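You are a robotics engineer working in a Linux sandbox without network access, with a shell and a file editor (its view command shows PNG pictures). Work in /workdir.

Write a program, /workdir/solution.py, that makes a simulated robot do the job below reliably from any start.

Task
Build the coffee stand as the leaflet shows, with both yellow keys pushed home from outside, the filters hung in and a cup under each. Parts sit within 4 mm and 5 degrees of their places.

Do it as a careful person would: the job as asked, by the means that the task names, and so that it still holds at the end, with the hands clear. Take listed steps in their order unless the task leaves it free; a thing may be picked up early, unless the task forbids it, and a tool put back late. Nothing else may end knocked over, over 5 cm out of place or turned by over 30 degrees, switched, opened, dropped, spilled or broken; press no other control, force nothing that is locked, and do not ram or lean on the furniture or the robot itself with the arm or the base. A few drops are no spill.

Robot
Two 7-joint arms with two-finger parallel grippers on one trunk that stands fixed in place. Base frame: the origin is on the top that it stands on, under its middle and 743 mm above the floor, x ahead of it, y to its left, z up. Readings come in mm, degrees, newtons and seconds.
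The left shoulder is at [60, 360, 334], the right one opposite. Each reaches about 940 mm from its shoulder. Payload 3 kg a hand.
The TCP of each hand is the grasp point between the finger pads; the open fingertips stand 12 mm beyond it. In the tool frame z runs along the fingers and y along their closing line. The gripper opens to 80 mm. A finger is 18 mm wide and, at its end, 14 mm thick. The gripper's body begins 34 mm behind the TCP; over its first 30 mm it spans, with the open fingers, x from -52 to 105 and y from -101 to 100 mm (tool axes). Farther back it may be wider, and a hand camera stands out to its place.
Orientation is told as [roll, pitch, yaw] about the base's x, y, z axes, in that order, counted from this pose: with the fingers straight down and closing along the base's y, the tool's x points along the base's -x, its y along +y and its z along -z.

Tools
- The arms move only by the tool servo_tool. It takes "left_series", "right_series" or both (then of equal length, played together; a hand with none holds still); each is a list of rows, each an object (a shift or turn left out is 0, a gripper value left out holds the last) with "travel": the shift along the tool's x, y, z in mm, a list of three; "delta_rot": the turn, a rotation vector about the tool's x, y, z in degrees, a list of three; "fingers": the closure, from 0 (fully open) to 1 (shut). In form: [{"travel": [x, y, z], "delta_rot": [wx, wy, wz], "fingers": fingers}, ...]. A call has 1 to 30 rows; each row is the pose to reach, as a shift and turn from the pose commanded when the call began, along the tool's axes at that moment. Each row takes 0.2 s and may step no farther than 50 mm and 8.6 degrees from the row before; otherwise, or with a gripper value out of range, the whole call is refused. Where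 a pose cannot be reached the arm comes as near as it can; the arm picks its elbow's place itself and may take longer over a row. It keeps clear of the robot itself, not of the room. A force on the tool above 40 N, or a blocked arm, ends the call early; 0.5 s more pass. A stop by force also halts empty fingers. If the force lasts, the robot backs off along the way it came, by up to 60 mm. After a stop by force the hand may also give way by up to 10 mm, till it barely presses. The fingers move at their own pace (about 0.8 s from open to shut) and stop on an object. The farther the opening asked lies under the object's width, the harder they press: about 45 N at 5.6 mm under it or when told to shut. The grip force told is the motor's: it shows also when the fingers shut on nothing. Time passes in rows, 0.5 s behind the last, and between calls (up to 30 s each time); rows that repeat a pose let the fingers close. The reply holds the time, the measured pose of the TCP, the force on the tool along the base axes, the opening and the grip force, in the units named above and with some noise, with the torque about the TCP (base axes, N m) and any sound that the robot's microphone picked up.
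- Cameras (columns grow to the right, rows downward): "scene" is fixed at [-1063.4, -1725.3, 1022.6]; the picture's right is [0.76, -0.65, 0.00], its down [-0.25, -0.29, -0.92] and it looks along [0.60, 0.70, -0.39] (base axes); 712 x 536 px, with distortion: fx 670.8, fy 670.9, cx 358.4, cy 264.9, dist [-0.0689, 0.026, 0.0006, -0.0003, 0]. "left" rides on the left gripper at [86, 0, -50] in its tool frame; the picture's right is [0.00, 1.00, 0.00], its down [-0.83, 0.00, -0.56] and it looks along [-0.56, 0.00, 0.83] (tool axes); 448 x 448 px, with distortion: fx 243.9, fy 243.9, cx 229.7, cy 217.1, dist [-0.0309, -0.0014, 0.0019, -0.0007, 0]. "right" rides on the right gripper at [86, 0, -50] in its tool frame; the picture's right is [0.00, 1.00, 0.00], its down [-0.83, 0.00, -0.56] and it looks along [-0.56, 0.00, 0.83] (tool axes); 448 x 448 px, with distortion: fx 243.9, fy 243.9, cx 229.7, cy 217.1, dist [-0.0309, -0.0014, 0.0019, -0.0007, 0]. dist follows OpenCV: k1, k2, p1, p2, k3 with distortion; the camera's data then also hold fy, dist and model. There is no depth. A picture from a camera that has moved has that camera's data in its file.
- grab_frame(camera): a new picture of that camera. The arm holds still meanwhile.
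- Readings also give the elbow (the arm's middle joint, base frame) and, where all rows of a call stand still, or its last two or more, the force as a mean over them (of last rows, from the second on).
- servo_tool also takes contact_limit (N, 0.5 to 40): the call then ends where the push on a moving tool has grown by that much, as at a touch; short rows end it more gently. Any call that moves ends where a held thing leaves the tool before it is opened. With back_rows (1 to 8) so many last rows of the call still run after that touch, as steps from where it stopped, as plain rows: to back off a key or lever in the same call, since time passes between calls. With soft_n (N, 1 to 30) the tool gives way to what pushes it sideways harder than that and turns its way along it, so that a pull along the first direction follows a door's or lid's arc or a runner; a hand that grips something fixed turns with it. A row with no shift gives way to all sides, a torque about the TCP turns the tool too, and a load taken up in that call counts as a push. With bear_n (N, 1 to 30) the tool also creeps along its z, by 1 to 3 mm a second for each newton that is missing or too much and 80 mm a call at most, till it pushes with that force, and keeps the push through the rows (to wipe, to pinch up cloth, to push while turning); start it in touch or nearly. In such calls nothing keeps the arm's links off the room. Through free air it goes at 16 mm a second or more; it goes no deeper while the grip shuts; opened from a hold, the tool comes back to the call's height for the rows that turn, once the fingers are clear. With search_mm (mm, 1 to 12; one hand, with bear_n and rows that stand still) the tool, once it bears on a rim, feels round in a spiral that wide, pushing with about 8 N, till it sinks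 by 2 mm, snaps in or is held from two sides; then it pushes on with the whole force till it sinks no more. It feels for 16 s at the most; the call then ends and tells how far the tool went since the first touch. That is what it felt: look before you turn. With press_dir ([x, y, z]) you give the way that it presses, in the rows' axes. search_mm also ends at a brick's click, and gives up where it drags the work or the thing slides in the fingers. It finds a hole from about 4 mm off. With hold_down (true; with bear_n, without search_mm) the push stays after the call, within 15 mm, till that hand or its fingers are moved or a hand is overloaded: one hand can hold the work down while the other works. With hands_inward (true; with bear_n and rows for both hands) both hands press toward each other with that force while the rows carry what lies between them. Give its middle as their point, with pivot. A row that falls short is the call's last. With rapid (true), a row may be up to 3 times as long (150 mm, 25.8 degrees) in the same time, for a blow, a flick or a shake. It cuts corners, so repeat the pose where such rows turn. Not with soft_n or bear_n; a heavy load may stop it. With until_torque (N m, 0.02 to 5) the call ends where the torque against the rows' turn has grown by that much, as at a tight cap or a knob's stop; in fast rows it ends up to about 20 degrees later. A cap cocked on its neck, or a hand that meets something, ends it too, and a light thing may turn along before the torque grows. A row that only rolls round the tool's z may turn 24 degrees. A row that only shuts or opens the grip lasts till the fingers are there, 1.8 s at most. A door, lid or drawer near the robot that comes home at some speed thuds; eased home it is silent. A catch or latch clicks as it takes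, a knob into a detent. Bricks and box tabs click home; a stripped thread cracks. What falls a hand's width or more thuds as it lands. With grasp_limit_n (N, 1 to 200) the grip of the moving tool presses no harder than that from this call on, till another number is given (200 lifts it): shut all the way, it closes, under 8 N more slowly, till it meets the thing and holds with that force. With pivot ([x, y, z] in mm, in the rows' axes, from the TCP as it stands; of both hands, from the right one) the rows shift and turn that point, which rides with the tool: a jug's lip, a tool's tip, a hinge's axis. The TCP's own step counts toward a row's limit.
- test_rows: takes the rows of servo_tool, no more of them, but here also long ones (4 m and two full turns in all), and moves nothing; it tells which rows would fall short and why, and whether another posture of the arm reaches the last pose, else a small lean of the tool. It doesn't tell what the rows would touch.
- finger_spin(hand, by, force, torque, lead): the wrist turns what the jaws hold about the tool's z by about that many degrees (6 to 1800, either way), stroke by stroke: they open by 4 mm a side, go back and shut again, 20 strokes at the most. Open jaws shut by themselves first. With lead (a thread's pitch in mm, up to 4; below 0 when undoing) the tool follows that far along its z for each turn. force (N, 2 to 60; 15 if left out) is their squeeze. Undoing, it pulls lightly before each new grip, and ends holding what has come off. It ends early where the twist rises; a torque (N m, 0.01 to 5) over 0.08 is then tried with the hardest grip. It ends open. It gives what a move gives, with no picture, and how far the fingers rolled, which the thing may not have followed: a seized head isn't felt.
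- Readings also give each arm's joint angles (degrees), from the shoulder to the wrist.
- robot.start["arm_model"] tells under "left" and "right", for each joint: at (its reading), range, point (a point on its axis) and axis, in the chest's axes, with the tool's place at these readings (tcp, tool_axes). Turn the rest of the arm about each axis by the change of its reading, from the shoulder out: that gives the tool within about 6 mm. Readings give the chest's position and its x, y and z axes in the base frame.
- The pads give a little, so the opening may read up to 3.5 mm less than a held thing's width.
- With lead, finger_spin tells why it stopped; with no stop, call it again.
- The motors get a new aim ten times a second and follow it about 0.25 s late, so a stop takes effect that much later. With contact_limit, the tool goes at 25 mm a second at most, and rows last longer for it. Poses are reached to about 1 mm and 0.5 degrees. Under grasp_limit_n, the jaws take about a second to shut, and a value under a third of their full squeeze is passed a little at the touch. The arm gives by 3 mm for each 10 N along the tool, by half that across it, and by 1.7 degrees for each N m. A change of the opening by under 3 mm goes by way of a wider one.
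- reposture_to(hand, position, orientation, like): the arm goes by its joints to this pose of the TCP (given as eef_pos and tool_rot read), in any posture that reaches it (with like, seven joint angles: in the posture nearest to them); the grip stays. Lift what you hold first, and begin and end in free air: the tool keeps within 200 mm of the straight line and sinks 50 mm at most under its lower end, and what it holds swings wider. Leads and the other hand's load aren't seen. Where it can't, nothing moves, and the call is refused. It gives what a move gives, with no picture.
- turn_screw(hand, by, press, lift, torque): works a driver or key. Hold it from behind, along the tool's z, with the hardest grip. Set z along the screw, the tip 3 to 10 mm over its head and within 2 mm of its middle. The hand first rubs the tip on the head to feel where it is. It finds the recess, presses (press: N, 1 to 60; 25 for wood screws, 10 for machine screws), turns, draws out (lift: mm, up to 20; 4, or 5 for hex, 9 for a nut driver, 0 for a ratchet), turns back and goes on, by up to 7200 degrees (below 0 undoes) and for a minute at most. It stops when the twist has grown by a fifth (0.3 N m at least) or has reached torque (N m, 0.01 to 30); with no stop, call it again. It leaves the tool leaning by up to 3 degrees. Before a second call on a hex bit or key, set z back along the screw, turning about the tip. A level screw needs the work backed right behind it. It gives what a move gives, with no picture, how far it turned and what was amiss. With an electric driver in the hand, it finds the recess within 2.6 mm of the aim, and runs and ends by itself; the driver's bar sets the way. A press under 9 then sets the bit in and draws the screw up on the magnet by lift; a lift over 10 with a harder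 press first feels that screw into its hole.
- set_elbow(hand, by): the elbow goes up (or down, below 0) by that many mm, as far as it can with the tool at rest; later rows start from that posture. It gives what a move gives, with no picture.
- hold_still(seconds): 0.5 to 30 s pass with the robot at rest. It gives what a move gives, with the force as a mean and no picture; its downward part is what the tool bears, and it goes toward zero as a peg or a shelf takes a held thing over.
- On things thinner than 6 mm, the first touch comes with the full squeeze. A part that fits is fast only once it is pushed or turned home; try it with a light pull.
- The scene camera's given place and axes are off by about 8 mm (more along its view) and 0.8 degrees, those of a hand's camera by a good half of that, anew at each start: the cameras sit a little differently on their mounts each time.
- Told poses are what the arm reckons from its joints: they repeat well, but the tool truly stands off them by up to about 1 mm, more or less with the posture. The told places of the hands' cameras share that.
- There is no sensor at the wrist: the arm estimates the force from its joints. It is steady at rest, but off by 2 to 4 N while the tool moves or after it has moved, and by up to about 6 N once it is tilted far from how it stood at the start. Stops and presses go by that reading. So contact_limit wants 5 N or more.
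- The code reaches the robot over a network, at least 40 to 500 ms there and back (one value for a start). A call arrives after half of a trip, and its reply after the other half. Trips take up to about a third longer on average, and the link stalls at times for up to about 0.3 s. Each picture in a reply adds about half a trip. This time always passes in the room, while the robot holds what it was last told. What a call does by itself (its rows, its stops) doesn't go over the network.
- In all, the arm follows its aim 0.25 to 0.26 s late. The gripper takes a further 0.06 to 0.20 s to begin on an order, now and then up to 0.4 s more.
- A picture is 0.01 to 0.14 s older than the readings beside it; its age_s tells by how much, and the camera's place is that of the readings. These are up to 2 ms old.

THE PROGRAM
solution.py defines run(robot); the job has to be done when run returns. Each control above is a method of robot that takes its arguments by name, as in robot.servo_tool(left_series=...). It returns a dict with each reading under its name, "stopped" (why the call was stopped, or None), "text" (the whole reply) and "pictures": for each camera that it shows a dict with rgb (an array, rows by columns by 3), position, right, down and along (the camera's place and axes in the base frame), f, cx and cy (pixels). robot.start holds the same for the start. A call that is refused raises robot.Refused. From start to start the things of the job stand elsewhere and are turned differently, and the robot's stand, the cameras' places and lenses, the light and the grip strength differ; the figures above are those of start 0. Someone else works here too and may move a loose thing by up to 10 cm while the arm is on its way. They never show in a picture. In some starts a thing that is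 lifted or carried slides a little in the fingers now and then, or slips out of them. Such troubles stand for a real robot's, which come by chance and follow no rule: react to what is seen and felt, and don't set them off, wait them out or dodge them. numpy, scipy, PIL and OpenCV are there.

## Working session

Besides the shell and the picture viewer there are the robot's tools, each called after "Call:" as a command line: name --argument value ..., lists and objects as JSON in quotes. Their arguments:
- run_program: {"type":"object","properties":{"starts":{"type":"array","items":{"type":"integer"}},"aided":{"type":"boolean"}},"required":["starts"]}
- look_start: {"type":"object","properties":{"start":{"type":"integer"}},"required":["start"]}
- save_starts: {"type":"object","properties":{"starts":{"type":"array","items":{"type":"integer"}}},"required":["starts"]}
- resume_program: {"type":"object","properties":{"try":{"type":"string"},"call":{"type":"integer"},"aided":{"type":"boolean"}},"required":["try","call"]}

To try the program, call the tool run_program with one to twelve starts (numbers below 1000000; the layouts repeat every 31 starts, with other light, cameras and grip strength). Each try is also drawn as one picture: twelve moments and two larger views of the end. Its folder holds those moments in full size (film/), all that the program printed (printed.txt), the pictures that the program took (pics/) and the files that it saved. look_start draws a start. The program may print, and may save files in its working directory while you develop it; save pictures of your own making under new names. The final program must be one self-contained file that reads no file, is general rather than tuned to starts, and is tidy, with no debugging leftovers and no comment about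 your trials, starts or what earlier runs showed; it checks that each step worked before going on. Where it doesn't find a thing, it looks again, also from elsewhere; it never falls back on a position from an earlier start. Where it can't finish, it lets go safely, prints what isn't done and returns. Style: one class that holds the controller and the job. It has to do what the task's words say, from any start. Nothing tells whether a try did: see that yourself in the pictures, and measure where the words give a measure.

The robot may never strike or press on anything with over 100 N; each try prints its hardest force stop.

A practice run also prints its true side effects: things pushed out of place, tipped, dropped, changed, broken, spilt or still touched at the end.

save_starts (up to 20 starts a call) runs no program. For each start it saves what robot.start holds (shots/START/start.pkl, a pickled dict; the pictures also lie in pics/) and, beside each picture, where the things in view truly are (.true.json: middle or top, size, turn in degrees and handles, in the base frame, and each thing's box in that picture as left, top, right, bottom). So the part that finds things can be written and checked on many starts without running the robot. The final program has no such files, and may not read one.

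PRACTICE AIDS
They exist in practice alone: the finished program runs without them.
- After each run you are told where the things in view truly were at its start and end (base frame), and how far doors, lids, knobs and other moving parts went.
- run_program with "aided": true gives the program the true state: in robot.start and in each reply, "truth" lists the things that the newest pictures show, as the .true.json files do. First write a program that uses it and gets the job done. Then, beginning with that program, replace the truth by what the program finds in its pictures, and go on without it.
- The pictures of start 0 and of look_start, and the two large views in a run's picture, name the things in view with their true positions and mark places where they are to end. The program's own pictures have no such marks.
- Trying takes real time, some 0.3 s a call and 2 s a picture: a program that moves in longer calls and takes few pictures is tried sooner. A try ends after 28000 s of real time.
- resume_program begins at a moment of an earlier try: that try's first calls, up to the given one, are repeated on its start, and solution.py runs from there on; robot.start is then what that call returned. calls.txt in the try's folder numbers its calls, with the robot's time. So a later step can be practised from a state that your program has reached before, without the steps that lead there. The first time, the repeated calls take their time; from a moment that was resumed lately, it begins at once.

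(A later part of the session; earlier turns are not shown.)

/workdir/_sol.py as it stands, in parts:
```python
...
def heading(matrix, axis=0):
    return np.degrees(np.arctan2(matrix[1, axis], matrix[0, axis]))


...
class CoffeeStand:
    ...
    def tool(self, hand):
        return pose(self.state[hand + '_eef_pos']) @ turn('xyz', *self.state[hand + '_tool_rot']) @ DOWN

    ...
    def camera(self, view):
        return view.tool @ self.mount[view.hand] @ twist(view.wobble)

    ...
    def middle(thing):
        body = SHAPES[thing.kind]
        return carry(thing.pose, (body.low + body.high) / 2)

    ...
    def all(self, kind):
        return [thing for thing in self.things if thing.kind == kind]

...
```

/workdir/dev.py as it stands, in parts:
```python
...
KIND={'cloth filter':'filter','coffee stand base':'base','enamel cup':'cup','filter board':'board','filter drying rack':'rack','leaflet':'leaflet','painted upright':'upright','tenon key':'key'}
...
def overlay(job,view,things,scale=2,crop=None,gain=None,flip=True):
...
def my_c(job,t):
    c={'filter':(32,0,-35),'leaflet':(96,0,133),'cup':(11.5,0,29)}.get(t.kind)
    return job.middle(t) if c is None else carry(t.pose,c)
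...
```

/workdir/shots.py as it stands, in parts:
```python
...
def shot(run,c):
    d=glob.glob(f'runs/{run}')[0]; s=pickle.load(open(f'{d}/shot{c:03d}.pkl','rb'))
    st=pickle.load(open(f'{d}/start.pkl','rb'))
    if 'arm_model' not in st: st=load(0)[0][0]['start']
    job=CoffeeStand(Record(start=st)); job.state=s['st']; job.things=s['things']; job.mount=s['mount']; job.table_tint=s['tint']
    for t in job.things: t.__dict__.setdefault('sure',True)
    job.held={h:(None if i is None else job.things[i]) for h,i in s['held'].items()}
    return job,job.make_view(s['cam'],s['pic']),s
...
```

```bash
cd /workdir; cat ed.py pk.py lg2.sh lg.sh build.py devhook.py dry.py pr.sh 2>/dev/null | head -220; ls; ls runs | tail -30
```

```text
def _p(f): return '/workdir/src/'+f+('' if f.endswith('.py') else '.py')
def sub(f,a,b,new):
    f=_p(f); t=open(f).read(); i=t.index(a); j=t.index(b,i+1) if b else len(t); open(f,'w').write(t[:i]+new+t[j:])
def rep(f,a,b):
    f=_p(f); t=open(f).read(); assert t.count(a)==1,(f,a,t.count(a)); open(f,'w').write(t.replace(a,b))
"""pk.py RUN CALL .. : plan view of checkpoints"""
from t22 import *
import plan2d
def last(run): return max(int(f.split('ck')[-1][:-4]) for f in glob.glob(f'runs/{run}/ck*.pkl'))
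if __name__=='__main__':
    a=sys.argv[1:]; ims=[plan2d.draw(ck(r,int(c) or last(r)).things,r+' '+c,.55) for r,c in zip(a[::2],a[1::2])]
    cv2.imwrite('v/m.png',np.hstack(ims))
bash lg.sh $1 | awk '{k=$0; sub(/^\[[^]]*\]/,"",k); if(k!=p) print; p=k}' | grep -v "stock\|in-hand search\|seek base True" | awk '/SETBACK no way/{n++; if(n>2) next} /seek/{if(n>2) next} {print}' | sed 's/ [0-9]*s\]/]/; s/None False/rest/; s/  */ /g' | cut -c1-${2:-100}
# bash lg.sh RUN [from to] : digest of a log; with from/to all lines of those calls
f=runs/$1/log.txt
if [ -n "$2" ]; then grep -v "TEXT stops so" $f | awk -v a=$2 -v b=$3 '{n=substr($1,2)+0} n>=a&&n<=b' | sed 's/ r[0-9]*\]/]/; s/stopped in row.*TOUCH.*/TOUCH/' | cut -c1-${4:-170}
else grep -E "MOVE|SETBACK|seek|!!|replan|look around|Error|stock" $f | sed 's/ r[0-9]*\]/]/' | cut -c1-130; fi
import glob,sys,re
def source(dev=True,skip=()):
    t=''.join(open(f).read() for f in sorted(glob.glob('/workdir/src/*.py')) if not any(s in f for s in skip))
    if not dev: t=''.join(l for l in t.splitlines(True) if not l.rstrip().endswith('#DEV'))
    return t
if __name__=='__main__':
    mode=sys.argv[1] if len(sys.argv)>1 else 'dev'
    t=source(mode!='final')
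    if mode!='final':
        t+='\n\n'+open('/workdir/devhook.py').read()
        if mode!='dev': t+='\n\n'+open(mode).read()
    compile(t,'solution.py','exec'); open('/workdir/solution.py','w').write(t)
# ---- dev only
import sys, time, pickle, os, traceback, json, warnings
np.set_printoptions(precision=1, suppress=True, linewidth=200)
class Dev(CoffeeStand):
    def __init__(self, robot):
        self.logf = open('log.txt', 'w'); self.t0 = time.time(); self.ncall = 0; self.truth = robot.start.get('truth')
        if robot.start.get('t', 1) > 0.01:
            d, c = [l.split() for l in open('/workdir/resume.txt') if l.split()[0].split('start')[1].split('_')[0] == str(start_no())][-1]
            vars(self).update(pickle.load(open('/workdir/runs/%s/ck%s.pkl' % (d, c), 'rb')))
            self.robot = robot; self.resumed = True; self.state = dict(self.state, **robot.start)
        else:
            self.resumed = False
            super().__init__(robot)
    def checkpoint(self):
        d = {k: v for k, v in vars(self).items() if k not in ('robot', 'logf', 't0', 'resumed')}
        d['state'] = {k: v for k, v in self.state.items() if k != 'pictures'}
        pickle.dump(d, open('ck%d.pkl' % self.ncall, 'wb')); self.log('CHECKPOINT', self.ncall)
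    def log(self, *a):
        print('[%d %.0fs r%.0f]' % (self.ncall, self.state['t'], time.time() - self.t0), *[round(float(x), 2) if isinstance(x, float) else x for x in a], file=self.logf, flush=True)
    def note(self, *a):
        self.log(*a)
        if a[0] in ('set', 'seek', 'sits') and self.truth:
            key = dict(filter='cloth', board='board', base='base').get(a[1], a[1])
            self.log('    truth', [(t['centre'], t['yaw'], t.get('tilt')) for t in self.truth if key in t['name']], [(t['centre'], t['yaw']) for t in self.truth if 'base' in t['name']], 'mine', [(self.middle(t).round(1).tolist(), round(heading(t.pose))) for t in self.all(a[1])])
    def act(self, control, **k):
        self.ncall += 1
        h = k.get('hand') or ('left' if 'left_series' in k else 'right')
        try:
            r = super().act(control, **k)
        except self.robot.Refused as e:
            self.log(' ', control, h, 'REFUSED', e, np.degrees(self.joints(h)).round(), np.round(k.get('like', 0)), np.round(k.get('position', 0))); raise
        s = self.state
        extra = ' '.join('%s=%s' % (a[:6], b) for a, b in k.items() if a not in ('hand', 'left_series', 'right_series', 'position', 'orientation', 'like', 'press_dir'))
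        if control == 'reposture_to': extra = 'dq=%.0f' % np.abs(np.array(k['like']) - s[h + '_joint angles']).max()
        snd = [l for l in s['text'].splitlines() if 'sound' in l.lower() or 'heard' in l.lower() or 'micro' in l.lower()]
        self.log(' ', control[:5], h[0], extra, np.array(s[h + '_eef_pos']), 'F', np.array(s[h + '_contact_force']), 'op', s[h + '_opening'], ('TOUCH' if 'as much as was asked' in (r or '') else (r or '')[:110]), *snd)
        odd = [l for l in s['text'].splitlines() if not l.startswith(('t:', 'left', 'right', 'chest', 'stopped', 'stops so'))]
        if odd: self.log('     TEXT', ' | '.join(odd)[:400])
        return r
    def look(self, hand):
        self.ncall += 1
        r = self.robot.grab_frame(camera=hand); self.truth = r.get('truth')
        shot = dict(cam=hand, pic=r['pictures'][hand], st={k: v for k, v in self.state.items() if k != 'pictures'}, truth=r.get('truth'), call=self.ncall,
                    things=[Record(**vars(t)) for t in self.things], mount=dict(self.mount), tint=dict(self.table_tint), held={h: next((i for i, t in enumerate(self.things) if t is self.held[h]), None) for h in HANDS})
        pickle.dump(shot, open('shot%03d.pkl' % self.ncall, 'wb'))
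        self.log('  look', hand[0])
        return self.make_view(hand, r['pictures'][hand])
    def load_world(self, n):
        self.things, self.mount, self.table_tint, self.top = pickle.load(open('/workdir/sv/full%d.pkl' % n, 'rb'))
        self.things = [part(t.kind, t.pose) for t in self.things]
def start_no():
    return int(os.getcwd().split('start')[-1].split('_')[0])
def run(robot):
    job = Dev(robot)
    pickle.dump({k: v for k, v in robot.start.items() if k != 'pictures'}, open('start.pkl', 'wb'))
    try:
        main(job)
    except (Exception, SystemExit):
        job.log(traceback.format_exc()); print(traceback.format_exc()[-400:])
def main(job):
    job.build()
from dev import *
import plan2d,warnings
warnings.simplefilter('ignore')
class Dry(CoffeeStand):
    def setq(s,h,q):
        T=s.forward(h,q)[0][0]; s.state=dict(s.state); s.state[h+'_joint angles']=np.degrees(q); s.state[h+'_eef_pos']=T[:3,3]
        s.state[h+'_tool_rot']=Rotation.from_matrix((T@DOWN)[:3,:3]).as_euler('xyz',degrees=True)
    def dump(s,tag,*x):
        pickle.dump(({k:v for k,v in vars(s).items() if k!='robot'},x),open(f'v/st_{s.no}_{tag}.pkl','wb'))
    def travel(s,h,q):
        if np.abs(s.joints(h)-q).max()<0.03: return
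        w=s.route(h,s.joints(h),q,s.opening(h),25) or s.o.append("~") or s.route(h,s.joints(h),q,s.opening(h),10)
        if w is None: s.o.append('!!NOROUTE%d'%s.n); s.dump('route%d'%s.n,h,q)
        s.setq(h,q)
    def set_fingers(s,h,o,**k): s.state=dict(s.state); s.state[h+'_opening']=o
    def sl(s,h,T): s.setq(h,s.solve(h,T[None],s.joints(h)[None],pull=0,rounds=15)[0][0])
    def perform(s,m):
        h=m.hand; t=m.thing
        if m.goal is None:
            s.go(h,m.taking(),m.grasp.opening); t.checked=True; s.o.append('p'+h[0]); return
        s.go(h,m.taking(),m.grasp.opening); T=t.pose@m.grasp.pose; s.sl(h,moved(T,m.way[-1])); s.held[h]=t; t.in_hand=inverse(m.grasp.pose); s.set_fingers(h,m.grasp.width)
        if t.kind=='base': s.site=None
        else: s.go(h,m.setting)
        s.held[h]=None; s.set_fingers(h,m.grasp.opening)
        if t.kind=='rack' and s.rack_home is None: s.rack_home=t.pose
        a=T; b=m.goal.pose@m.grasp.pose
        s.o.append('%s%s%s%.0f/%.0f'%(t.kind[0].upper() if m.goal.final else t.kind[:2], '^' if m.goal.place is not None and not m.goal.final else ':',h[0],np.degrees(np.arccos(min(1,-a[2,2]))),np.degrees(np.arccos(min(1,-b[2,2])))))
        t.pose=m.goal.after; t.seat=m.goal if m.goal.place is not None else None; t.shifts+=t.seat is None
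        s.sl(h,b@shift(z=-HOVER)); s.n+=1
def restore(f):
    d,x=pickle.load(open(f,'rb')); job=Dry.__new__(Dry); vars(job).update(d); return job,x
def dry(n):
    job,V,T=mk(n); job.__class__=Dry; job.o=[]; job.n=0; job.no=n; t0=time.time()
    job.things,job.mount,job.table_tint,job.top=pickle.load(open(f'sv/full{n}.pkl','rb')); job.things=[part(t.kind,t.pose) for t in job.things]
    for h in HANDS: job.setq(h,PARKED)
    ims=[plan2d.draw(job.things,str(n),.45)]; fails=0
    while job.n<30:
        try:
            if not job.advance(): break
        except Setback as e:
            job.o.append('!!'+str(e).replace('no way to put a ','').replace(' in its place','')[:12]); job.dump('stuck'); fails+=1
            if fails>1: break
    if not all(k.checked for k in job.all('key')): job.o.append('!!pinch')
    r=job.all('rack')[0]
    if job.rack_home is not None and gap(r.pose,job.rack_home)[0]>40: job.o.append('!!RACK')
    ims.append(plan2d.draw(job.things,str(n),.45))
    cv2.imwrite(f'v/dry{n}.png',np.hstack(ims))
    print(n,'%ds'%(time.time()-t0),job.n,job.stand()[:2,3].round(),*job.o,flush=True)
if __name__=='__main__':
    for a in sys.argv[1:]: dry(int(a))
# bash pr.sh script n1 n2 ... : two processes
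export OMP_NUM_THREADS=1 OPENBLAS_NUM_THREADS=1; s=$1; shift; a=(); b=(); i=0; for x in "$@"; do if (( i++ % 2 )); then b+=($x); else a+=($x); fi; done
(python3 $s ${a[@]} > v/o1.txt 2>&1 & sleep 2; python3 $s ${b[@]} > v/o2.txt 2>&1; wait); cat v/o1.txt v/o2.txt | sort -n -s
__pycache__
_sol.py
all5.sh
build.py
data.py
dev.py
devhook.py
diag.py
dry.py
e1.py
e2.py
e20.py
e3.py
e4.py
ed.py
geo.py
kin.py
lg.sh
lg2.sh
lib0.py
meas.py
mkfull.py
mont.py
par.sh
pics
pk.py
plan2d.py
pr.sh
resume.txt
runs
shots
shots.py
solution.py
src
start0
sv
t1.py
t10.py
t11.py
t12.py
t13.py
t14.py
t15.py
t16.py
t17.py
t18.py
t19.py
t2.py
t20.py
t21.py
t22.py
t23.py
t24.py
t25.py
t26.py
t27.py
t28.py
t3.py
t4.py
t5.py
t6.py
t7.py
t8.py
t9.py
tab.py
v
010_start1
010_start28
011_start1
011_start2
011_start25
011_start28
012_start1
012_start12
012_start23
013_start1
014_start2
014_start23
015_start1
015_start12
015_start17
015_start7
016_start1
016_start17
016_start21
016_start7
017_start33
017_start35
017_start40
017_start44
017_start51
017_start54
017_start56
017_start59
018_start21
019_start21
```

```bash
cd /workdir; grep -n -i "cup" runs/017_start35/printed.txt | cut -c1-220 | head -40; echo; grep -n -i "cup" runs/017_start56/printed.txt | cut -c1-220 | head -40
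```

```text
(no output)
```

```bash
cd /workdir; for s in 35 56; do echo == $s; grep -n -E "MOVE|confirm cup|sits cup|set cup|seek|truth|SETBACK|stock" runs/017_start$s/log.txt | grep -A12 -B1 -E "MOVE cup|stock" | cut -c1-330 | head -60; done
```

```text
== 35
35:[33 45s r119] stock [('base', array([ 216., -190.,   15.]), 0.87), ('board', array([315.,  47.,   7.]), 0.91), ('rack', array([ 258., -576.,   50.]), 0.89), ('leaflet', array([ 593., -200.,  131.]), 0.76), ('cup', array([ 352., -143.,   29.]), 0.66), ('cup', array([ 416., -258.,   29.]), 0.66), ('upright', array([ 240., -404.
36:[33 45s r124] MOVE board right to None False [386.9 334.5   0. ] cost 4.8 w 38
62:[53 96s r243]     truth [([387.0, 333.0, 7.0], -7.0, 0)] [([216.0, -190.0, 15.0], -89.0)] mine [([387.4, 332.4, 7.0], -7)]
64:[53 96s r246] MOVE cup left to None False [571.9 137.1   0. ] cost 4.3 w 55.5
72:[60 114s r286] confirm cup 0.75 265 [1.4 0.6]
81:[68 127s r321] confirm cup 0.87 263 [1.7 1. ]
90:[75 137s r345] confirm cup 0.77 266 [0.4 1.4]
91:[75 137s r345] set cup True [0.4 1.4]
92:[75 137s r345]     truth [([578.0, 147.0, 29.0], 54.0, 0), ([417.0, -257.0, 29.0], 66.0, 0)] [([216.0, -190.0, 15.0], -89.0)] mine [([578.0, 145.2, 28.9], 55), ([416.5, -258.2, 28.9], 66)]
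94:[75 137s r346] MOVE key left to None False [574.1 228.1   0. ] cost 5.9 w 20
122:[97 169s r407]     truth [([568.0, 225.0, 11.0], 38.0, 0), ([443.0, -135.0, 11.0], -7.0, 0)] [([216.0, -190.0, 15.0], -89.0)] mine [([567.9, 224.5, 11.0], -142), ([442.8, -135.2, 11.0], 174)]
124:[97 169s r412] MOVE cup right to None False [ 258.4 -785.     0. ] cost 7.9 w 55.5
131:[103 183s r431] confirm cup 0.77 246 [0.  0.7]
140:[111 196s r456] confirm cup 0.83 251 [0.3 0.4]
149:[118 205s r473] confirm cup 0.78 243 [0.3 1. ]
150:[118 205s r473] set cup True [0.3 1. ]
151:[118 205s r473]     truth [([578.0, 147.0, 29.0], 54.0, 0), ([265.0, -776.0, 29.0], 50.0, 0)] [([216.0, -190.0, 15.0], -89.0)] mine [([578.0, 145.2, 28.9], 55), ([264.8, -776.8, 28.9], 51)]
153:[118 205s r474] MOVE key right to None False [ 592.8 -545.4    0. ] cost 5.0 w 16
184:[143 246s r546]     truth [([568.0, 225.0, 11.0], 38.0, 0), ([597.0, -550.0, 11.0], 130.0, 0)] [([216.0, -190.0, 15.0], -89.0)] mine [([567.9, 224.5, 11.0], -142), ([596.6, -550.0, 11.0], -50)]
186:[143 246s r546] MOVE base left to None False [312.4 -10.2   0. ] cost 0.2 w 43
203:[160 274s r585] SETBACK the base slipped out of the fingers
218:[172 292s r611] seek base True [ 215.4 -192.    15. ] [ 0. -0.  1.] 0.84 False
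219:[172 292s r611]     truth [([216.0, -192.0, 15.0], -89.0, 0)] [([216.0, -192.0, 15.0], -89.0)] mine [([215.4, -192.0, 15.0], 91)]
221:[172 292s r612] MOVE base left to None False [323.4 -12.   -0. ] cost 0.7 w 43
--
524:[391 684s r1205]     truth [([324.0, 110.0, 124.0], 90.0, 0), ([326.0, -140.0, 124.0], -90.0, 0)] [([325.0, -15.0, 15.0], -90.0)] mine [([323.6, 110.1, 124.0], -164), ([324.8, -139.9, 124.0], -164)]
526:[391 684s r1208] MOVE cup left to -1 True [324.5 -66.9  27. ] cost 0.4 w 55.5
532:[396 693s r1216] confirm cup 0.81 274 [0.5 0.2]
542:[405 709s r1237] confirm cup 0.85 268 [1.4 0.6]
547:[408 712s r1242] confirm cup 0.86 273 [0.1 0.1]
557:[414 719s r1252] confirm cup 0.79 276 [2.3 0.4]
558:[414 719s r1252] sits cup True 2.3 0.4
559:[414 719s r1252]     truth [([313.0, -67.0, 56.0], 180.0, 0), ([265.0, -776.0, 29.0], 50.0, 0)] [([325.0, -15.0, 15.0], -90.0)] mine [([314.8, -67.5, 58.0], -180), ([264.8, -776.8, 28.9], 51)]
560:[414 719s r1252] set cup True [1.1 0.1]
561:[414 719s r1252]     truth [([313.0, -67.0, 56.0], 180.0, 0), ([265.0, -776.0, 29.0], 50.0, 0)] [([325.0, -15.0, 15.0], -90.0)] mine [([314.1, -66.9, 55.9], -180), ([264.8, -776.8, 28.9], 51)]
563:[414 719s r1252] MOVE cup right to 1 True [323.9  37.1  27. ] cost 3.9 w 55.5
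573:[423 734s r1269] confirm cup 0.82 261 [1.7 1.5]
583:[432 751s r1299] confirm cup 0.77 253 [0.2 0.5]
588:[435 755s r1307] confirm cup 0.84 251 [0.3 8. ]
598:[441 762s r1321] confirm cup 0.83 260 [2.1 1.4]
599:[441 762s r1321] sits cup True 1.8 1.4
600:[441 762s r1321]     truth [([313.0, -67.0, 56.0], 180.0, 0), ([313.0, 38.0, 56.0], 173.0, 0)] [([325.0, -15.0, 15.0], -90.0)] mine [([314.1, -66.9, 55.9], -180), ([314.1, 36.8, 57.7], -179)]
601:[441 762s r1321] set cup True [0.6 0. ]
602:[441 762s r1321]     truth [([313.0, -67.0, 56.0], 180.0, 0), ([313.0, 38.0, 56.0], 173.0, 0)] [([325.0, -15.0, 15.0], -90.0)] mine [([314.1, -66.9, 55.9], -180), ([313.5, 37.1, 55.9], -180)]
604:[441 762s r1321] MOVE board left to -1 True [324.2 -14.9 200. ] cost 1.4 w 38
642:[467 802s r1387]     truth [([325.0, -15.0, 207.0], -90.0, 0)] [([325.0, -15.0, 15.0], -90.0)] mine [([325.5, -15.6, 206.0], -90)]
644:[467 802s r1387]     truth [([325.0, -15.0, 207.0], -90.0, 0)] [([325.0, -15.0, 15.0], -90.0)] mine [([324.2, -14.9, 207.0], -90)]
646:[467 802s r1388] MOVE key left to -1 True [ 324.9 -146.9  214. ] cost 0.2 w 16
== 56
36:[34 43s r129] stock [('base', array([283., -48.,  15.]), 0.92), ('board', array([320., 189.,   7.]), 0.94), ('rack', array([ 375., -379.,   50.]), 0.89), ('leaflet', array([645., -48., 131.]), 0.81), ('cup', array([437.,   4.,  29.]), 0.65), ('cup', array([ 442., -164.,   29.]), 0.65), ('upright', array([242., 327.,   7.]), 0
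37:[34 43s r135] MOVE key left to None False [621.9 339.2   0. ] cost 6.1 w 20
66:[56 98s r262]     truth [([624.0, 346.0, 11.0], -126.0, 0), ([437.0, -233.0, 11.0], 28.0, 0)] [([283.0, -47.0, 15.0], -93.0)] mine [([436.4, -234.0, 11.0], -152), ([624.0, 346.3, 11.0], 53)]
68:[56 98s r264] MOVE base left to None False [330.8 -36.5  -0. ] cost 0.2 w 43
95:[79 138s r341] seek base True [330.1 -36.1  15. ] [ 0. -0.  1.] 0.85 False
96:[79 138s r341]     truth [([330.0, -36.0, 15.0], -90.0, 0)] [([330.0, -36.0, 15.0], -90.0)] mine [([330.1, -36.1, 15.0], 90)]
97:[79 138s r349] MOVE filter right to None False [ 434.9 -617.6   37.5] cost 10.0 w 13.5
126:[101 179s r421]     truth [([236.0, -450.0, 17.0], 114.0, 72), ([463.0, -646.0, 17.0], 8.0, 72)] [([330.0, -36.0, 15.0], -90.0)] mine [([236.1, -449.7, 17.6], 113), ([465.2, -646.9, 16.8], 7)]
136:[108 188s r438] seek filter True [ 463.8 -647.6   17.6] [-0.3 -0.9  0.3] 0.74 False
137:[108 188s r438]     truth [([236.0, -450.0, 17.0], 114.0, 72), ([463.0, -646.0, 17.0], 8.0, 72)] [([330.0, -36.0, 15.0], -90.0)] mine [([236.1, -449.7, 17.6], 113), ([463.8, -647.6, 17.6], 7)]
138:[108 188s r446] MOVE rack left to None False [ 466.  -411.5    0. ] cost 10.0 w 38
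167:[130 232s r518]     truth [([465.0, -415.0, 50.0], -79.0, 0)] [([330.0, -36.0, 15.0], -90.0)] mine [([465.4, -414.7, 50.0], -169)]
169:[130 232s r521] MOVE upright left to -1 True [ 329.9 -161.1   10. ] cost 4.0 w 50
--
342:[257 440s r861]     truth [([330.0, 89.0, 124.0], 90.0, 0), ([330.0, -161.0, 124.0], -90.0, 0)] [([330.0, -36.0, 15.0], -90.0)] mine [([330.4, 88.9, 124.0], -119), ([329.9, -161.1, 124.0], -119)]
344:[257 440s r864] MOVE cup right to 1 True [330.2  15.9  27. ] cost 0.8 w 55.5
352:[264 456s r885] confirm cup 0.78 237 [0.8 0.2]
362:[273 470s r905] confirm cup 0.73 259 [1.8 1.4]
367:[276 473s r911] confirm cup 0.87 260 [0.1 1. ]
377:[282 479s r923] confirm cup 0.8 242 [1.3 1.2]
378:[282 479s r923] sits cup True 1.2 1.2
379:[282 479s r923]     truth [([436.0, 6.0, 29.0], 98.0, 0), ([320.0, 16.0, 56.0], -179.0, 0)] [([330.0, -36.0, 15.0], -90.0)] mine [([436.6, 4.3, 28.9], 100), ([320.6, 15.2, 56.8], -179)]
380:[282 479s r923] set cup True [0.7 0. ]
381:[282 479s r923]     truth [([436.0, 6.0, 29.0], 98.0, 0), ([320.0, 16.0, 56.0], -179.0, 0)] [([330.0, -36.0, 15.0], -90.0)] mine [([436.6, 4.3, 28.9], 100), ([319.8, 16.0, 55.9], 180)]
383:[282 479s r924] MOVE cup left to -1 True [330.  -88.1  27. ] cost 1.5 w 55.5
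391:[289 496s r942] confirm cup 0.72 246 [0.2 0.5]
400:[297 509s r963] confirm cup 0.75 236 [  2.6 160.1]
401:[297 509s r963] SETBACK holding the cup has slid in the fingers
407:[302 520s r980] confirm cup 0.86 251 [0.1 2.6]
416:[309 529s r994] confirm cup 0.61 251 [0.4 0.6]
417:[309 529s r994] set cup False [0.4 0.6]
418:[309 529s r994]     truth [([473.0, 402.0, 29.0], 126.0, 0), ([320.0, 16.0, 56.0], -179.0, 0)] [([330.0, -36.0, 15.0], -90.0)] mine [([482.3, 383.4, 28.9], -78), ([319.8, 16.0, 55.9], 180)]
429:[318 542s r1013] confirm cup 0.75 462 [  0.5 155.7]
430:[318 542s r1013] seek cup True [474.1 401.5  28.9] [-0. -0.  1.] 0.75 False
431:[318 542s r1013]     truth [([473.0, 402.0, 29.0], 126.0, 0), ([320.0, 16.0, 56.0], -179.0, 0)] [([330.0, -36.0, 15.0], -90.0)] mine [([474.1, 401.5, 28.9], 127), ([319.8, 16.0, 55.9], 180)]
432:[318 542s r1014] MOVE cup left to -1 True [330.  -88.1  27. ] cost 0.6 w 55.5
438:[323 554s r1025] confirm cup 0.79 265 [0.8 0.4]
451:[335 575s r1057] confirm cup 0.88 251 [0.8 8. ]
456:[338 578s r1062] confirm cup 0.91 246 [0.2 0.2]
466:[344 585s r1072] confirm cup 0.8 267 [ 1.8 10.9]
467:[344 585s r1072] sits cup True 3.0 10.9
468:[344 585s r1072]     truth [([318.0, -85.0, 56.0], 170.0, 0), ([320.0, 16.0, 56.0], -179.0, 0)] [([330.0, -36.0, 15.0], -90.0)] mine [([319.4, -85.2, 57.7], 169), ([319.8, 16.0, 55.9], 180)]
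469:[344 585s r1072] set cup False [ 1.9 10.8]
470:[344 585s r1072]     truth [([318.0, -85.0, 56.0], 170.0, 0), ([320.0, 16.0, 56.0], -179.0, 0)] [([330.0, -36.0, 15.0], -90.0)] mine [([319.4, -85.2, 57.7], 169), ([319.8, 16.0, 55.9], 180)]
485:[356 603s r1096] confirm cup 0.7 456 [1.4 2.8]
486:[356 603s r1096] sits cup True 1.4 2.8
487:[356 603s r1096]     truth [([318.0, -85.0, 56.0], 170.0, 0), ([320.0, 16.0, 56.0], -179.0, 0)] [([330.0, -36.0, 15.0], -90.0)] mine [([319.7, -86.6, 56.3], 178), ([319.8, 16.0, 55.9], 180)]
488:[356 603s r1096] seek cup True [319.6 -88.   55.9] [-0. -0.  1.] 0.7 True
```

```bash
cd /workdir; cat t22.py t23.py t27.py t28.py shots.py dev.py | cut -c1-220
```

```text
from shots import *
import __main__
class U(pickle.Unpickler):
    def find_class(s,m,n): return super().find_class(m,n)
def ck(run,c):
    job=CoffeeStand.__new__(CoffeeStand); vars(job).update(pickle.load(open(f'runs/{run}/ck{c}.pkl','rb'))); return job
if __name__=='__main__':
    job=ck('015_start12',480)
    for t in job.things: t.sure=True
    k=[t for t in job.all('key') if not t.seat][0]; k.pose=shift(342.1,153.8,0)@turn('z',-88)@shift(-7)
    m=job.part_move('key'); print(m.hand,np.degrees(m.taking()),np.degrees(m.setting)); print(np.degrees(job.arms['left'].limits))
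    job.held['left']=k;k.in_hand=inverse(m.grasp.pose)
    w=job.route('left',m.taking(),m.setting,16,25)
    for q in w: print(np.degrees(q),job.forward('left',q)[0][0,:3,3],job.arm_room('left',q[None],job.besides(k)))
_ck=ck
def ck(run,c):
    job=_ck(run,c)
    for a in job.arms.values(): a.__dict__.setdefault('dead_ends',[])
    return job
"""t23.py RUN kind call.. : detect a kind in those shots"""
from shots import *
def views(run,calls):
    S=[shot(run,c) for c in calls]; job=S[0][0]
    return job,[s[1] for s in S],[t for s in S for t in s[2]['truth'] or []]
if __name__=='__main__':
    run,kind=sys.argv[1:3]; job,V,T=views(run,map(int,sys.argv[3:])); job.chatty=True
    lost=[t for t in job.all(kind) if not t.sure] or [t for t in job.all(kind) if not t.seat]
    c=job.middle(lost[0]); job.things=job.besides(lost[0]); t0=time.time()
    f=job.detect(kind,V,1,[(x-190,x+190) for x in c[:2]],fallen=True); job.things+=f
    print('%.1fs'%(time.time()-t0),c,[(job.middle(t),t.pose[2,:3],t.match) for t in f],{(tuple(t['centre']),t['yaw'],t['tilt']) for t in T if KIND[t['name']]==kind})
    if f: c=job.middle(f[0])
    mont([overlay(job,v,f,3,(c,70)) for v in V],'v/m.png',3)
"""t27.py RUN kind call.. : crops around the true thing, with the model"""
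from shots import *
run,kind=sys.argv[1:3]; ims=[]
for a in sys.argv[3:]:
    job,v,s=shot(run,int(a)); T=[t for t in s['truth'] or [] if KIND[t['name']]==kind and t['tilt']>20] or [t for t in s['truth'] or [] if KIND[t['name']]==kind]
    if not T: ims.append(np.zeros((420,420,3),np.uint8)); continue
    c=min((t['centre'] for t in T),key=lambda c:np.linalg.norm(c-v.tool[:3,3]))
    im=overlay(job,v,job.all(kind) if int(a)%1==0 and '-n' not in sys.argv else [],3,(c,70)); cv2.putText(im,a,(5,20),0,0.7,(0,255,255),2); ims.append(im)
mont(ims,'v/m.png',4)
"""t28.py kind RUNGLOB : in-hand estimates against the truth"""
from shots import *
import os
kind=sys.argv[1]; E=[]
for d in sorted(sum((glob.glob('runs/'+g) for g in sys.argv[2:]),[])):
    run=os.path.basename(d)
    for f in sorted(glob.glob(d+'/shot*.pkl')):
        c=int(f[-7:-4]); s=pickle.load(open(f,'rb')); h=s['cam']
        if s['held'][h] is None or s['things'][s['held'][h]].kind!=kind: continue
        job,v,s=shot(run,c); t=job.held[h]; job.look=lambda h:v
        T=[x for x in s['truth'] or [] if KIND[x['name']]==kind]
        if not T: continue
        x=min(T,key=lambda x:np.linalg.norm(my_c(job,t)-x['centre'])); e0=my_c(job,t)-x['centre']
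        job.check_hold(h); e=my_c(job,t)-x['centre']; cam=job.camera(v)
        tilt=np.degrees(np.arccos(min(1,abs(t.pose[2,0]) if kind=='upright' else t.pose[2,2])))
        dy=(heading(t.pose)-x['yaw']+{'key':180}.get(kind,0)+90)%180-90 if kind!='upright' else 0
        print(run[2:].replace('start',''),c,h[0],'m%.2f'%t.match,'was',e0.round(1),'now',e.round(1),'cam',(e@cam[:3,:3]).round(1),'tilt %.0f/%d dyaw %.0f'%(tilt,x['tilt'],dy))
        E.append(np.r_[e@cam[:3,:3]])
print(np.median(E,0),np.std(E,0))
"""python3 shots.py RUN call.. [-o] : montage of shots, -o overlays the model"""
from dev import *
import glob
def shot(run,c):
    d=glob.glob(f'runs/{run}')[0]; s=pickle.load(open(f'{d}/shot{c:03d}.pkl','rb'))
    st=pickle.load(open(f'{d}/start.pkl','rb'))
    if 'arm_model' not in st: st=load(0)[0][0]['start']
    job=CoffeeStand(Record(start=st)); job.state=s['st']; job.things=s['things']; job.mount=s['mount']; job.table_tint=s['tint']
    for t in job.things: t.__dict__.setdefault('sure',True)
    job.held={h:(None if i is None else job.things[i]) for h,i in s['held'].items()}
    return job,job.make_view(s['cam'],s['pic']),s
if __name__=='__main__':
    ims=[]; run=sys.argv[1]; ov='-o' in sys.argv; sc=1.4 if '-b' not in sys.argv else 2
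    for a in sys.argv[2:]:
        if a[0]=='-': continue
        if not a.isdigit(): run=a; continue
        job,v,s=shot(run,int(a)); im=overlay(job,v,job.things if ov else [],sc); cv2.putText(im,a,(5,20),0,0.7,(0,255,255),2); ims.append(im)
    n=3 if len(ims)>4 or len(ims)==3 else 2
    if len(ims)==1: n=1
    while len(ims)%n: ims.append(ims[0]*0)
    cv2.imwrite('v/m.png',np.vstack([np.hstack(ims[i:i+n]) for i in range(0,len(ims),n)]))
import build,pickle,time,sys
open('/workdir/_sol.py','w').write(build.source())
import _sol
from _sol import *
from data import load
from mont import mont
np.set_printoptions(precision=2,suppress=True,linewidth=200)
KIND={'cloth filter':'filter','coffee stand base':'base','enamel cup':'cup','filter board':'board','filter drying rack':'rack','leaflet':'leaflet','painted upright':'upright','tenon key':'key'}
def mk(n,extra=()):
    S,T=load(n); job=CoffeeStand(Record(start=S[0]['start'])); V=[]
    for s in list(S)+list(extra):
        job.state=s['st']; V.append(job.make_view(s['cam'],s['pic']))
    return job,V,T
def true_thing(t):
    k=KIND[t['name']]; P=pose([*t['centre'][:2],0])@turn('z',t['yaw'])
    if k=='rack': P=P@turn('z',90)
    if k=='key': P=P@turn('z',180)@shift(-7)
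    if k=='cup': P=P@shift(-11.5)
    if k=='upright': P=P@shift(-114,0,7)
    if k=='leaflet': P=P@turn('z',90)@shift(-78)
    return part(k,P)
def overlay(job,view,things,scale=2,crop=None,gain=None,flip=True):
    im=view.rgb[...,::-1].astype(float); im=np.clip(im*(gain or 110/np.median(im)),0,255).astype(np.uint8)
    x0=y0=0
    if crop is not None:
        c=job.project(view,np.array([crop[0]],float))[0]; r=crop[1]; x0,y0=int(c[0]-r),int(c[1]-r)
        im=cv2.warpAffine(im,np.float32([[1,0,-x0],[0,1,-y0]]),(2*r,2*r))
    im=cv2.resize(im,None,fx=scale,fy=scale,interpolation=cv2.INTER_CUBIC)
    for t in things:
        if t.kind not in LOOKS: continue
        p,d=job.visible_edges(t,view,[o for o in job.things if o is not t])
        if len(p):
            for u in (job.project(view,carry(t.pose,p))-[x0,y0]+.5)*scale-.5:
                cv2.circle(im,(int(u[0]*16),int(u[1]*16)),14,(255,0,255) if t.kind!='upright' else (255,255,0),-1,cv2.LINE_AA,4)
    return np.ascontiguousarray(im[::-1,::-1]) if flip else im
def calib(job,V,T):
    for h in HANDS: job.find_pads(h,[v for v in V if v.hand==h][:6])
    th=[true_thing(t) for t in T]; job.things+=[t for t in th if t.kind not in('filter','upright')]
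    bb=[t for t in th if t.kind in('base','board')]
    job.fit(bb,V,reaches=(6,5,4,3,2,2,2),calibrate=True); return th,bb
def dm(job,h):
    D=inverse(MOUNT)@job.mount[h]; return np.r_[D[:3,3],np.degrees(Rotation.from_matrix(D[:3,:3]).as_rotvec())]
def true_c(t):
    return np.array(t['centre'])
def my_c(job,t):
    c={'filter':(32,0,-35),'leaflet':(96,0,133),'cup':(11.5,0,29)}.get(t.kind)
    return job.middle(t) if c is None else carry(t.pose,c)
def compare(job,T,full=False):
    out=[]
    for t in T:
        k=KIND[t['name']]; c=[x for x in job.things if x.kind==k]
        if not c: out.append(k+':MISSING'); continue
        b=min(c,key=lambda x:np.linalg.norm(my_c(job,x)-t['centre'])); e=np.linalg.norm(my_c(job,b)-t['centre'])
        dy=heading(b.pose)-t['yaw']+{'key':180,'rack':90,'leaflet':-90}.get(k,0); m=180 if k in('base','board','rack') else 360
        dy=(dy+m/2)%m-m/2
        if k=='upright': dy=0 if abs(heading(b.pose))<70 else 180
        if k=='filter': dy=np.degrees(np.arccos(b.pose[2,2]))-t['tilt']
        bad=e>5 or abs(dy)>5
        if bad or full: out.append('%s%s %.1f/%.0f/%.2f'%('!!' if bad else '',k[:2],e,dy,b.match))
    return ' '.join(out)
def world(n):
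    job,V,T=mk(n); th,job.mount,job.table_tint=pickle.load(open(f'sv/w{n}.pkl','rb'))
    job.things=[t for t in th if t.kind!='filter']+pickle.load(open('sv/filters.pkl','rb'))[n]
    job.things=[part(t.kind,t.pose) for t in job.things]+[part('beyond',np.eye(4))]
    for u in job.all('upright'):
        if abs(heading(u.pose))>90: u.pose=u.pose@shift(228)@turn('z',180)
        t=min([t for t in T if KIND[t['name']]=='upright'],key=lambda t:np.linalg.norm(job.middle(u)-t['centre'])); u.pose=moved(u.pose,t['centre']-job.middle(u))
    return job,V,T
def desc(p):
    if p is None: return 'NONE'
    a=p.thing.pose@p.grasp.pose; b=p.goal.pose@p.grasp.pose
    return '%s%.1f x%d t%d/%d'%(p.hand[0],p.cost,p.grasp.pose[0,3],np.degrees(np.arccos(min(1,-a[2,2]))),np.degrees(np.arccos(min(1,-b[2,2]))))
```

```bash
cd /workdir; cat > t29.py <<'E'
"""t29.py RUN kind call.. : crops round the held/nearest thing, without and with the model after check_hold"""
from shots import *
run,kind=sys.argv[1:3]; ims=[]; im2=[]
for a in sys.argv[3:]:
    if not a.isdigit(): run=a; continue
    job,v,s=shot(run,int(a)); t=min(job.all(kind),key=lambda t:np.linalg.norm(job.middle(t)-v.tool[:3,3]))
    T=[x for x in s['truth'] or [] if KIND[x['name']]==kind]; x=min(T,key=lambda x:np.linalg.norm(my_c(job,t)-x['centre']))
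    print(a,'mine',heading(t.pose),my_c(job,t),'truth',x['yaw'],x['centre'],x['tilt'])
    c=job.middle(t); r=int(np.clip(60*244/np.linalg.norm(job.camera(v)[:3,3]-c),40,140))
    for L,th in ((ims,[]),(im2,[t])):
        im=overlay(job,v,th,380/(2*r),(c,r)); im=cv2.resize(im,(380,380)); cv2.putText(im,a,(5,20),0,0.7,(0,255,255),2); L.append(im)
cv2.imwrite('v/m.png',np.vstack([np.hstack(ims),np.hstack(im2)]))
E
python3 t29.py 017_start35 cup 583 588 598 017_start56 451 456
```

```text
Traceback (most recent call last):
  File "/workdir/t29.py", line 6, in <module>
    job,v,s=shot(run,int(a)); t=min(job.all(kind),key=lambda t:np.linalg.norm(job.middle(t)-v.tool[:3,3]))
            ~~~~^^^^^^^^^^^^
  File "/workdir/shots.py", line 5, in shot
    d=glob.glob(f'runs/{run}')[0]; s=pickle.load(open(f'{d}/shot{c:03d}.pkl','rb'))
                                                 ~~~~^^^^^^^^^^^^^^^^^^^^^^^^^^^^^
FileNotFoundError: [Errno 2] No such file or directory: 'runs/017_start35/shot583.pkl'
```

View /workdir/v/m.png

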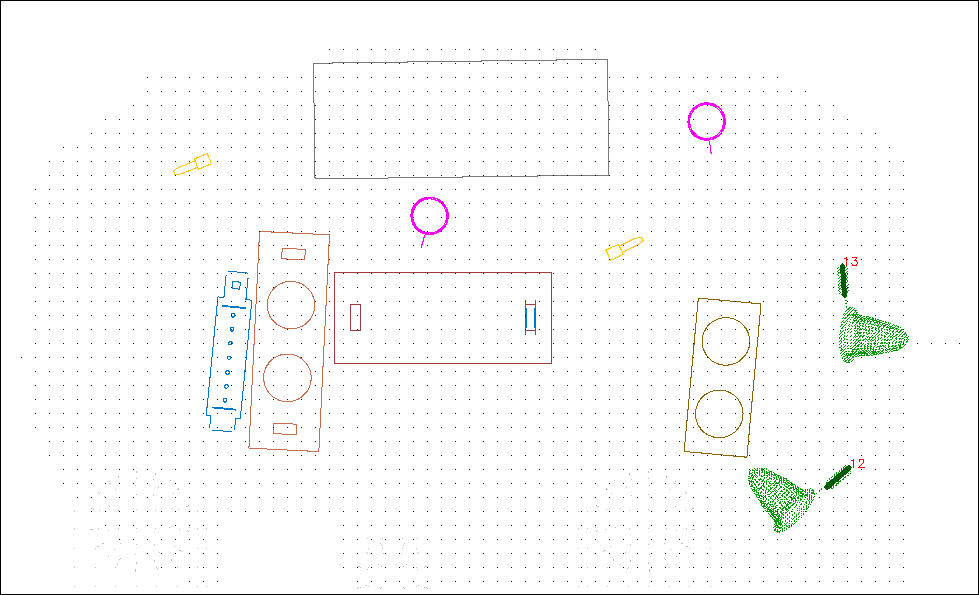

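```bash
cd /workdir; python3 t29.py 017_start35 cup 432 435 441 017_start56 335 338
```

```text
432 mine -179.60017188163604 [312.73  35.95 125.17] truth -179.0 [313.0, 36.0, 125.0] 0
435 mine -179.7105147635215 [312.19  37.65  71.96] truth -179.0 [313.0, 38.0, 72.0] 0
441 mine -179.80308395434793 [313.47  36.19  56.55] truth 173.0 [313.0, 38.0, 56.0] 0
335 mine 179.70038673440706 [317.94 -87.89 126.26] truth 178.0 [319.0, -89.0, 126.0] 0
338 mine 179.47844973692847 [317.65 -88.09  70.71] truth 169.0 [318.0, -86.0, 70.0] 0
```

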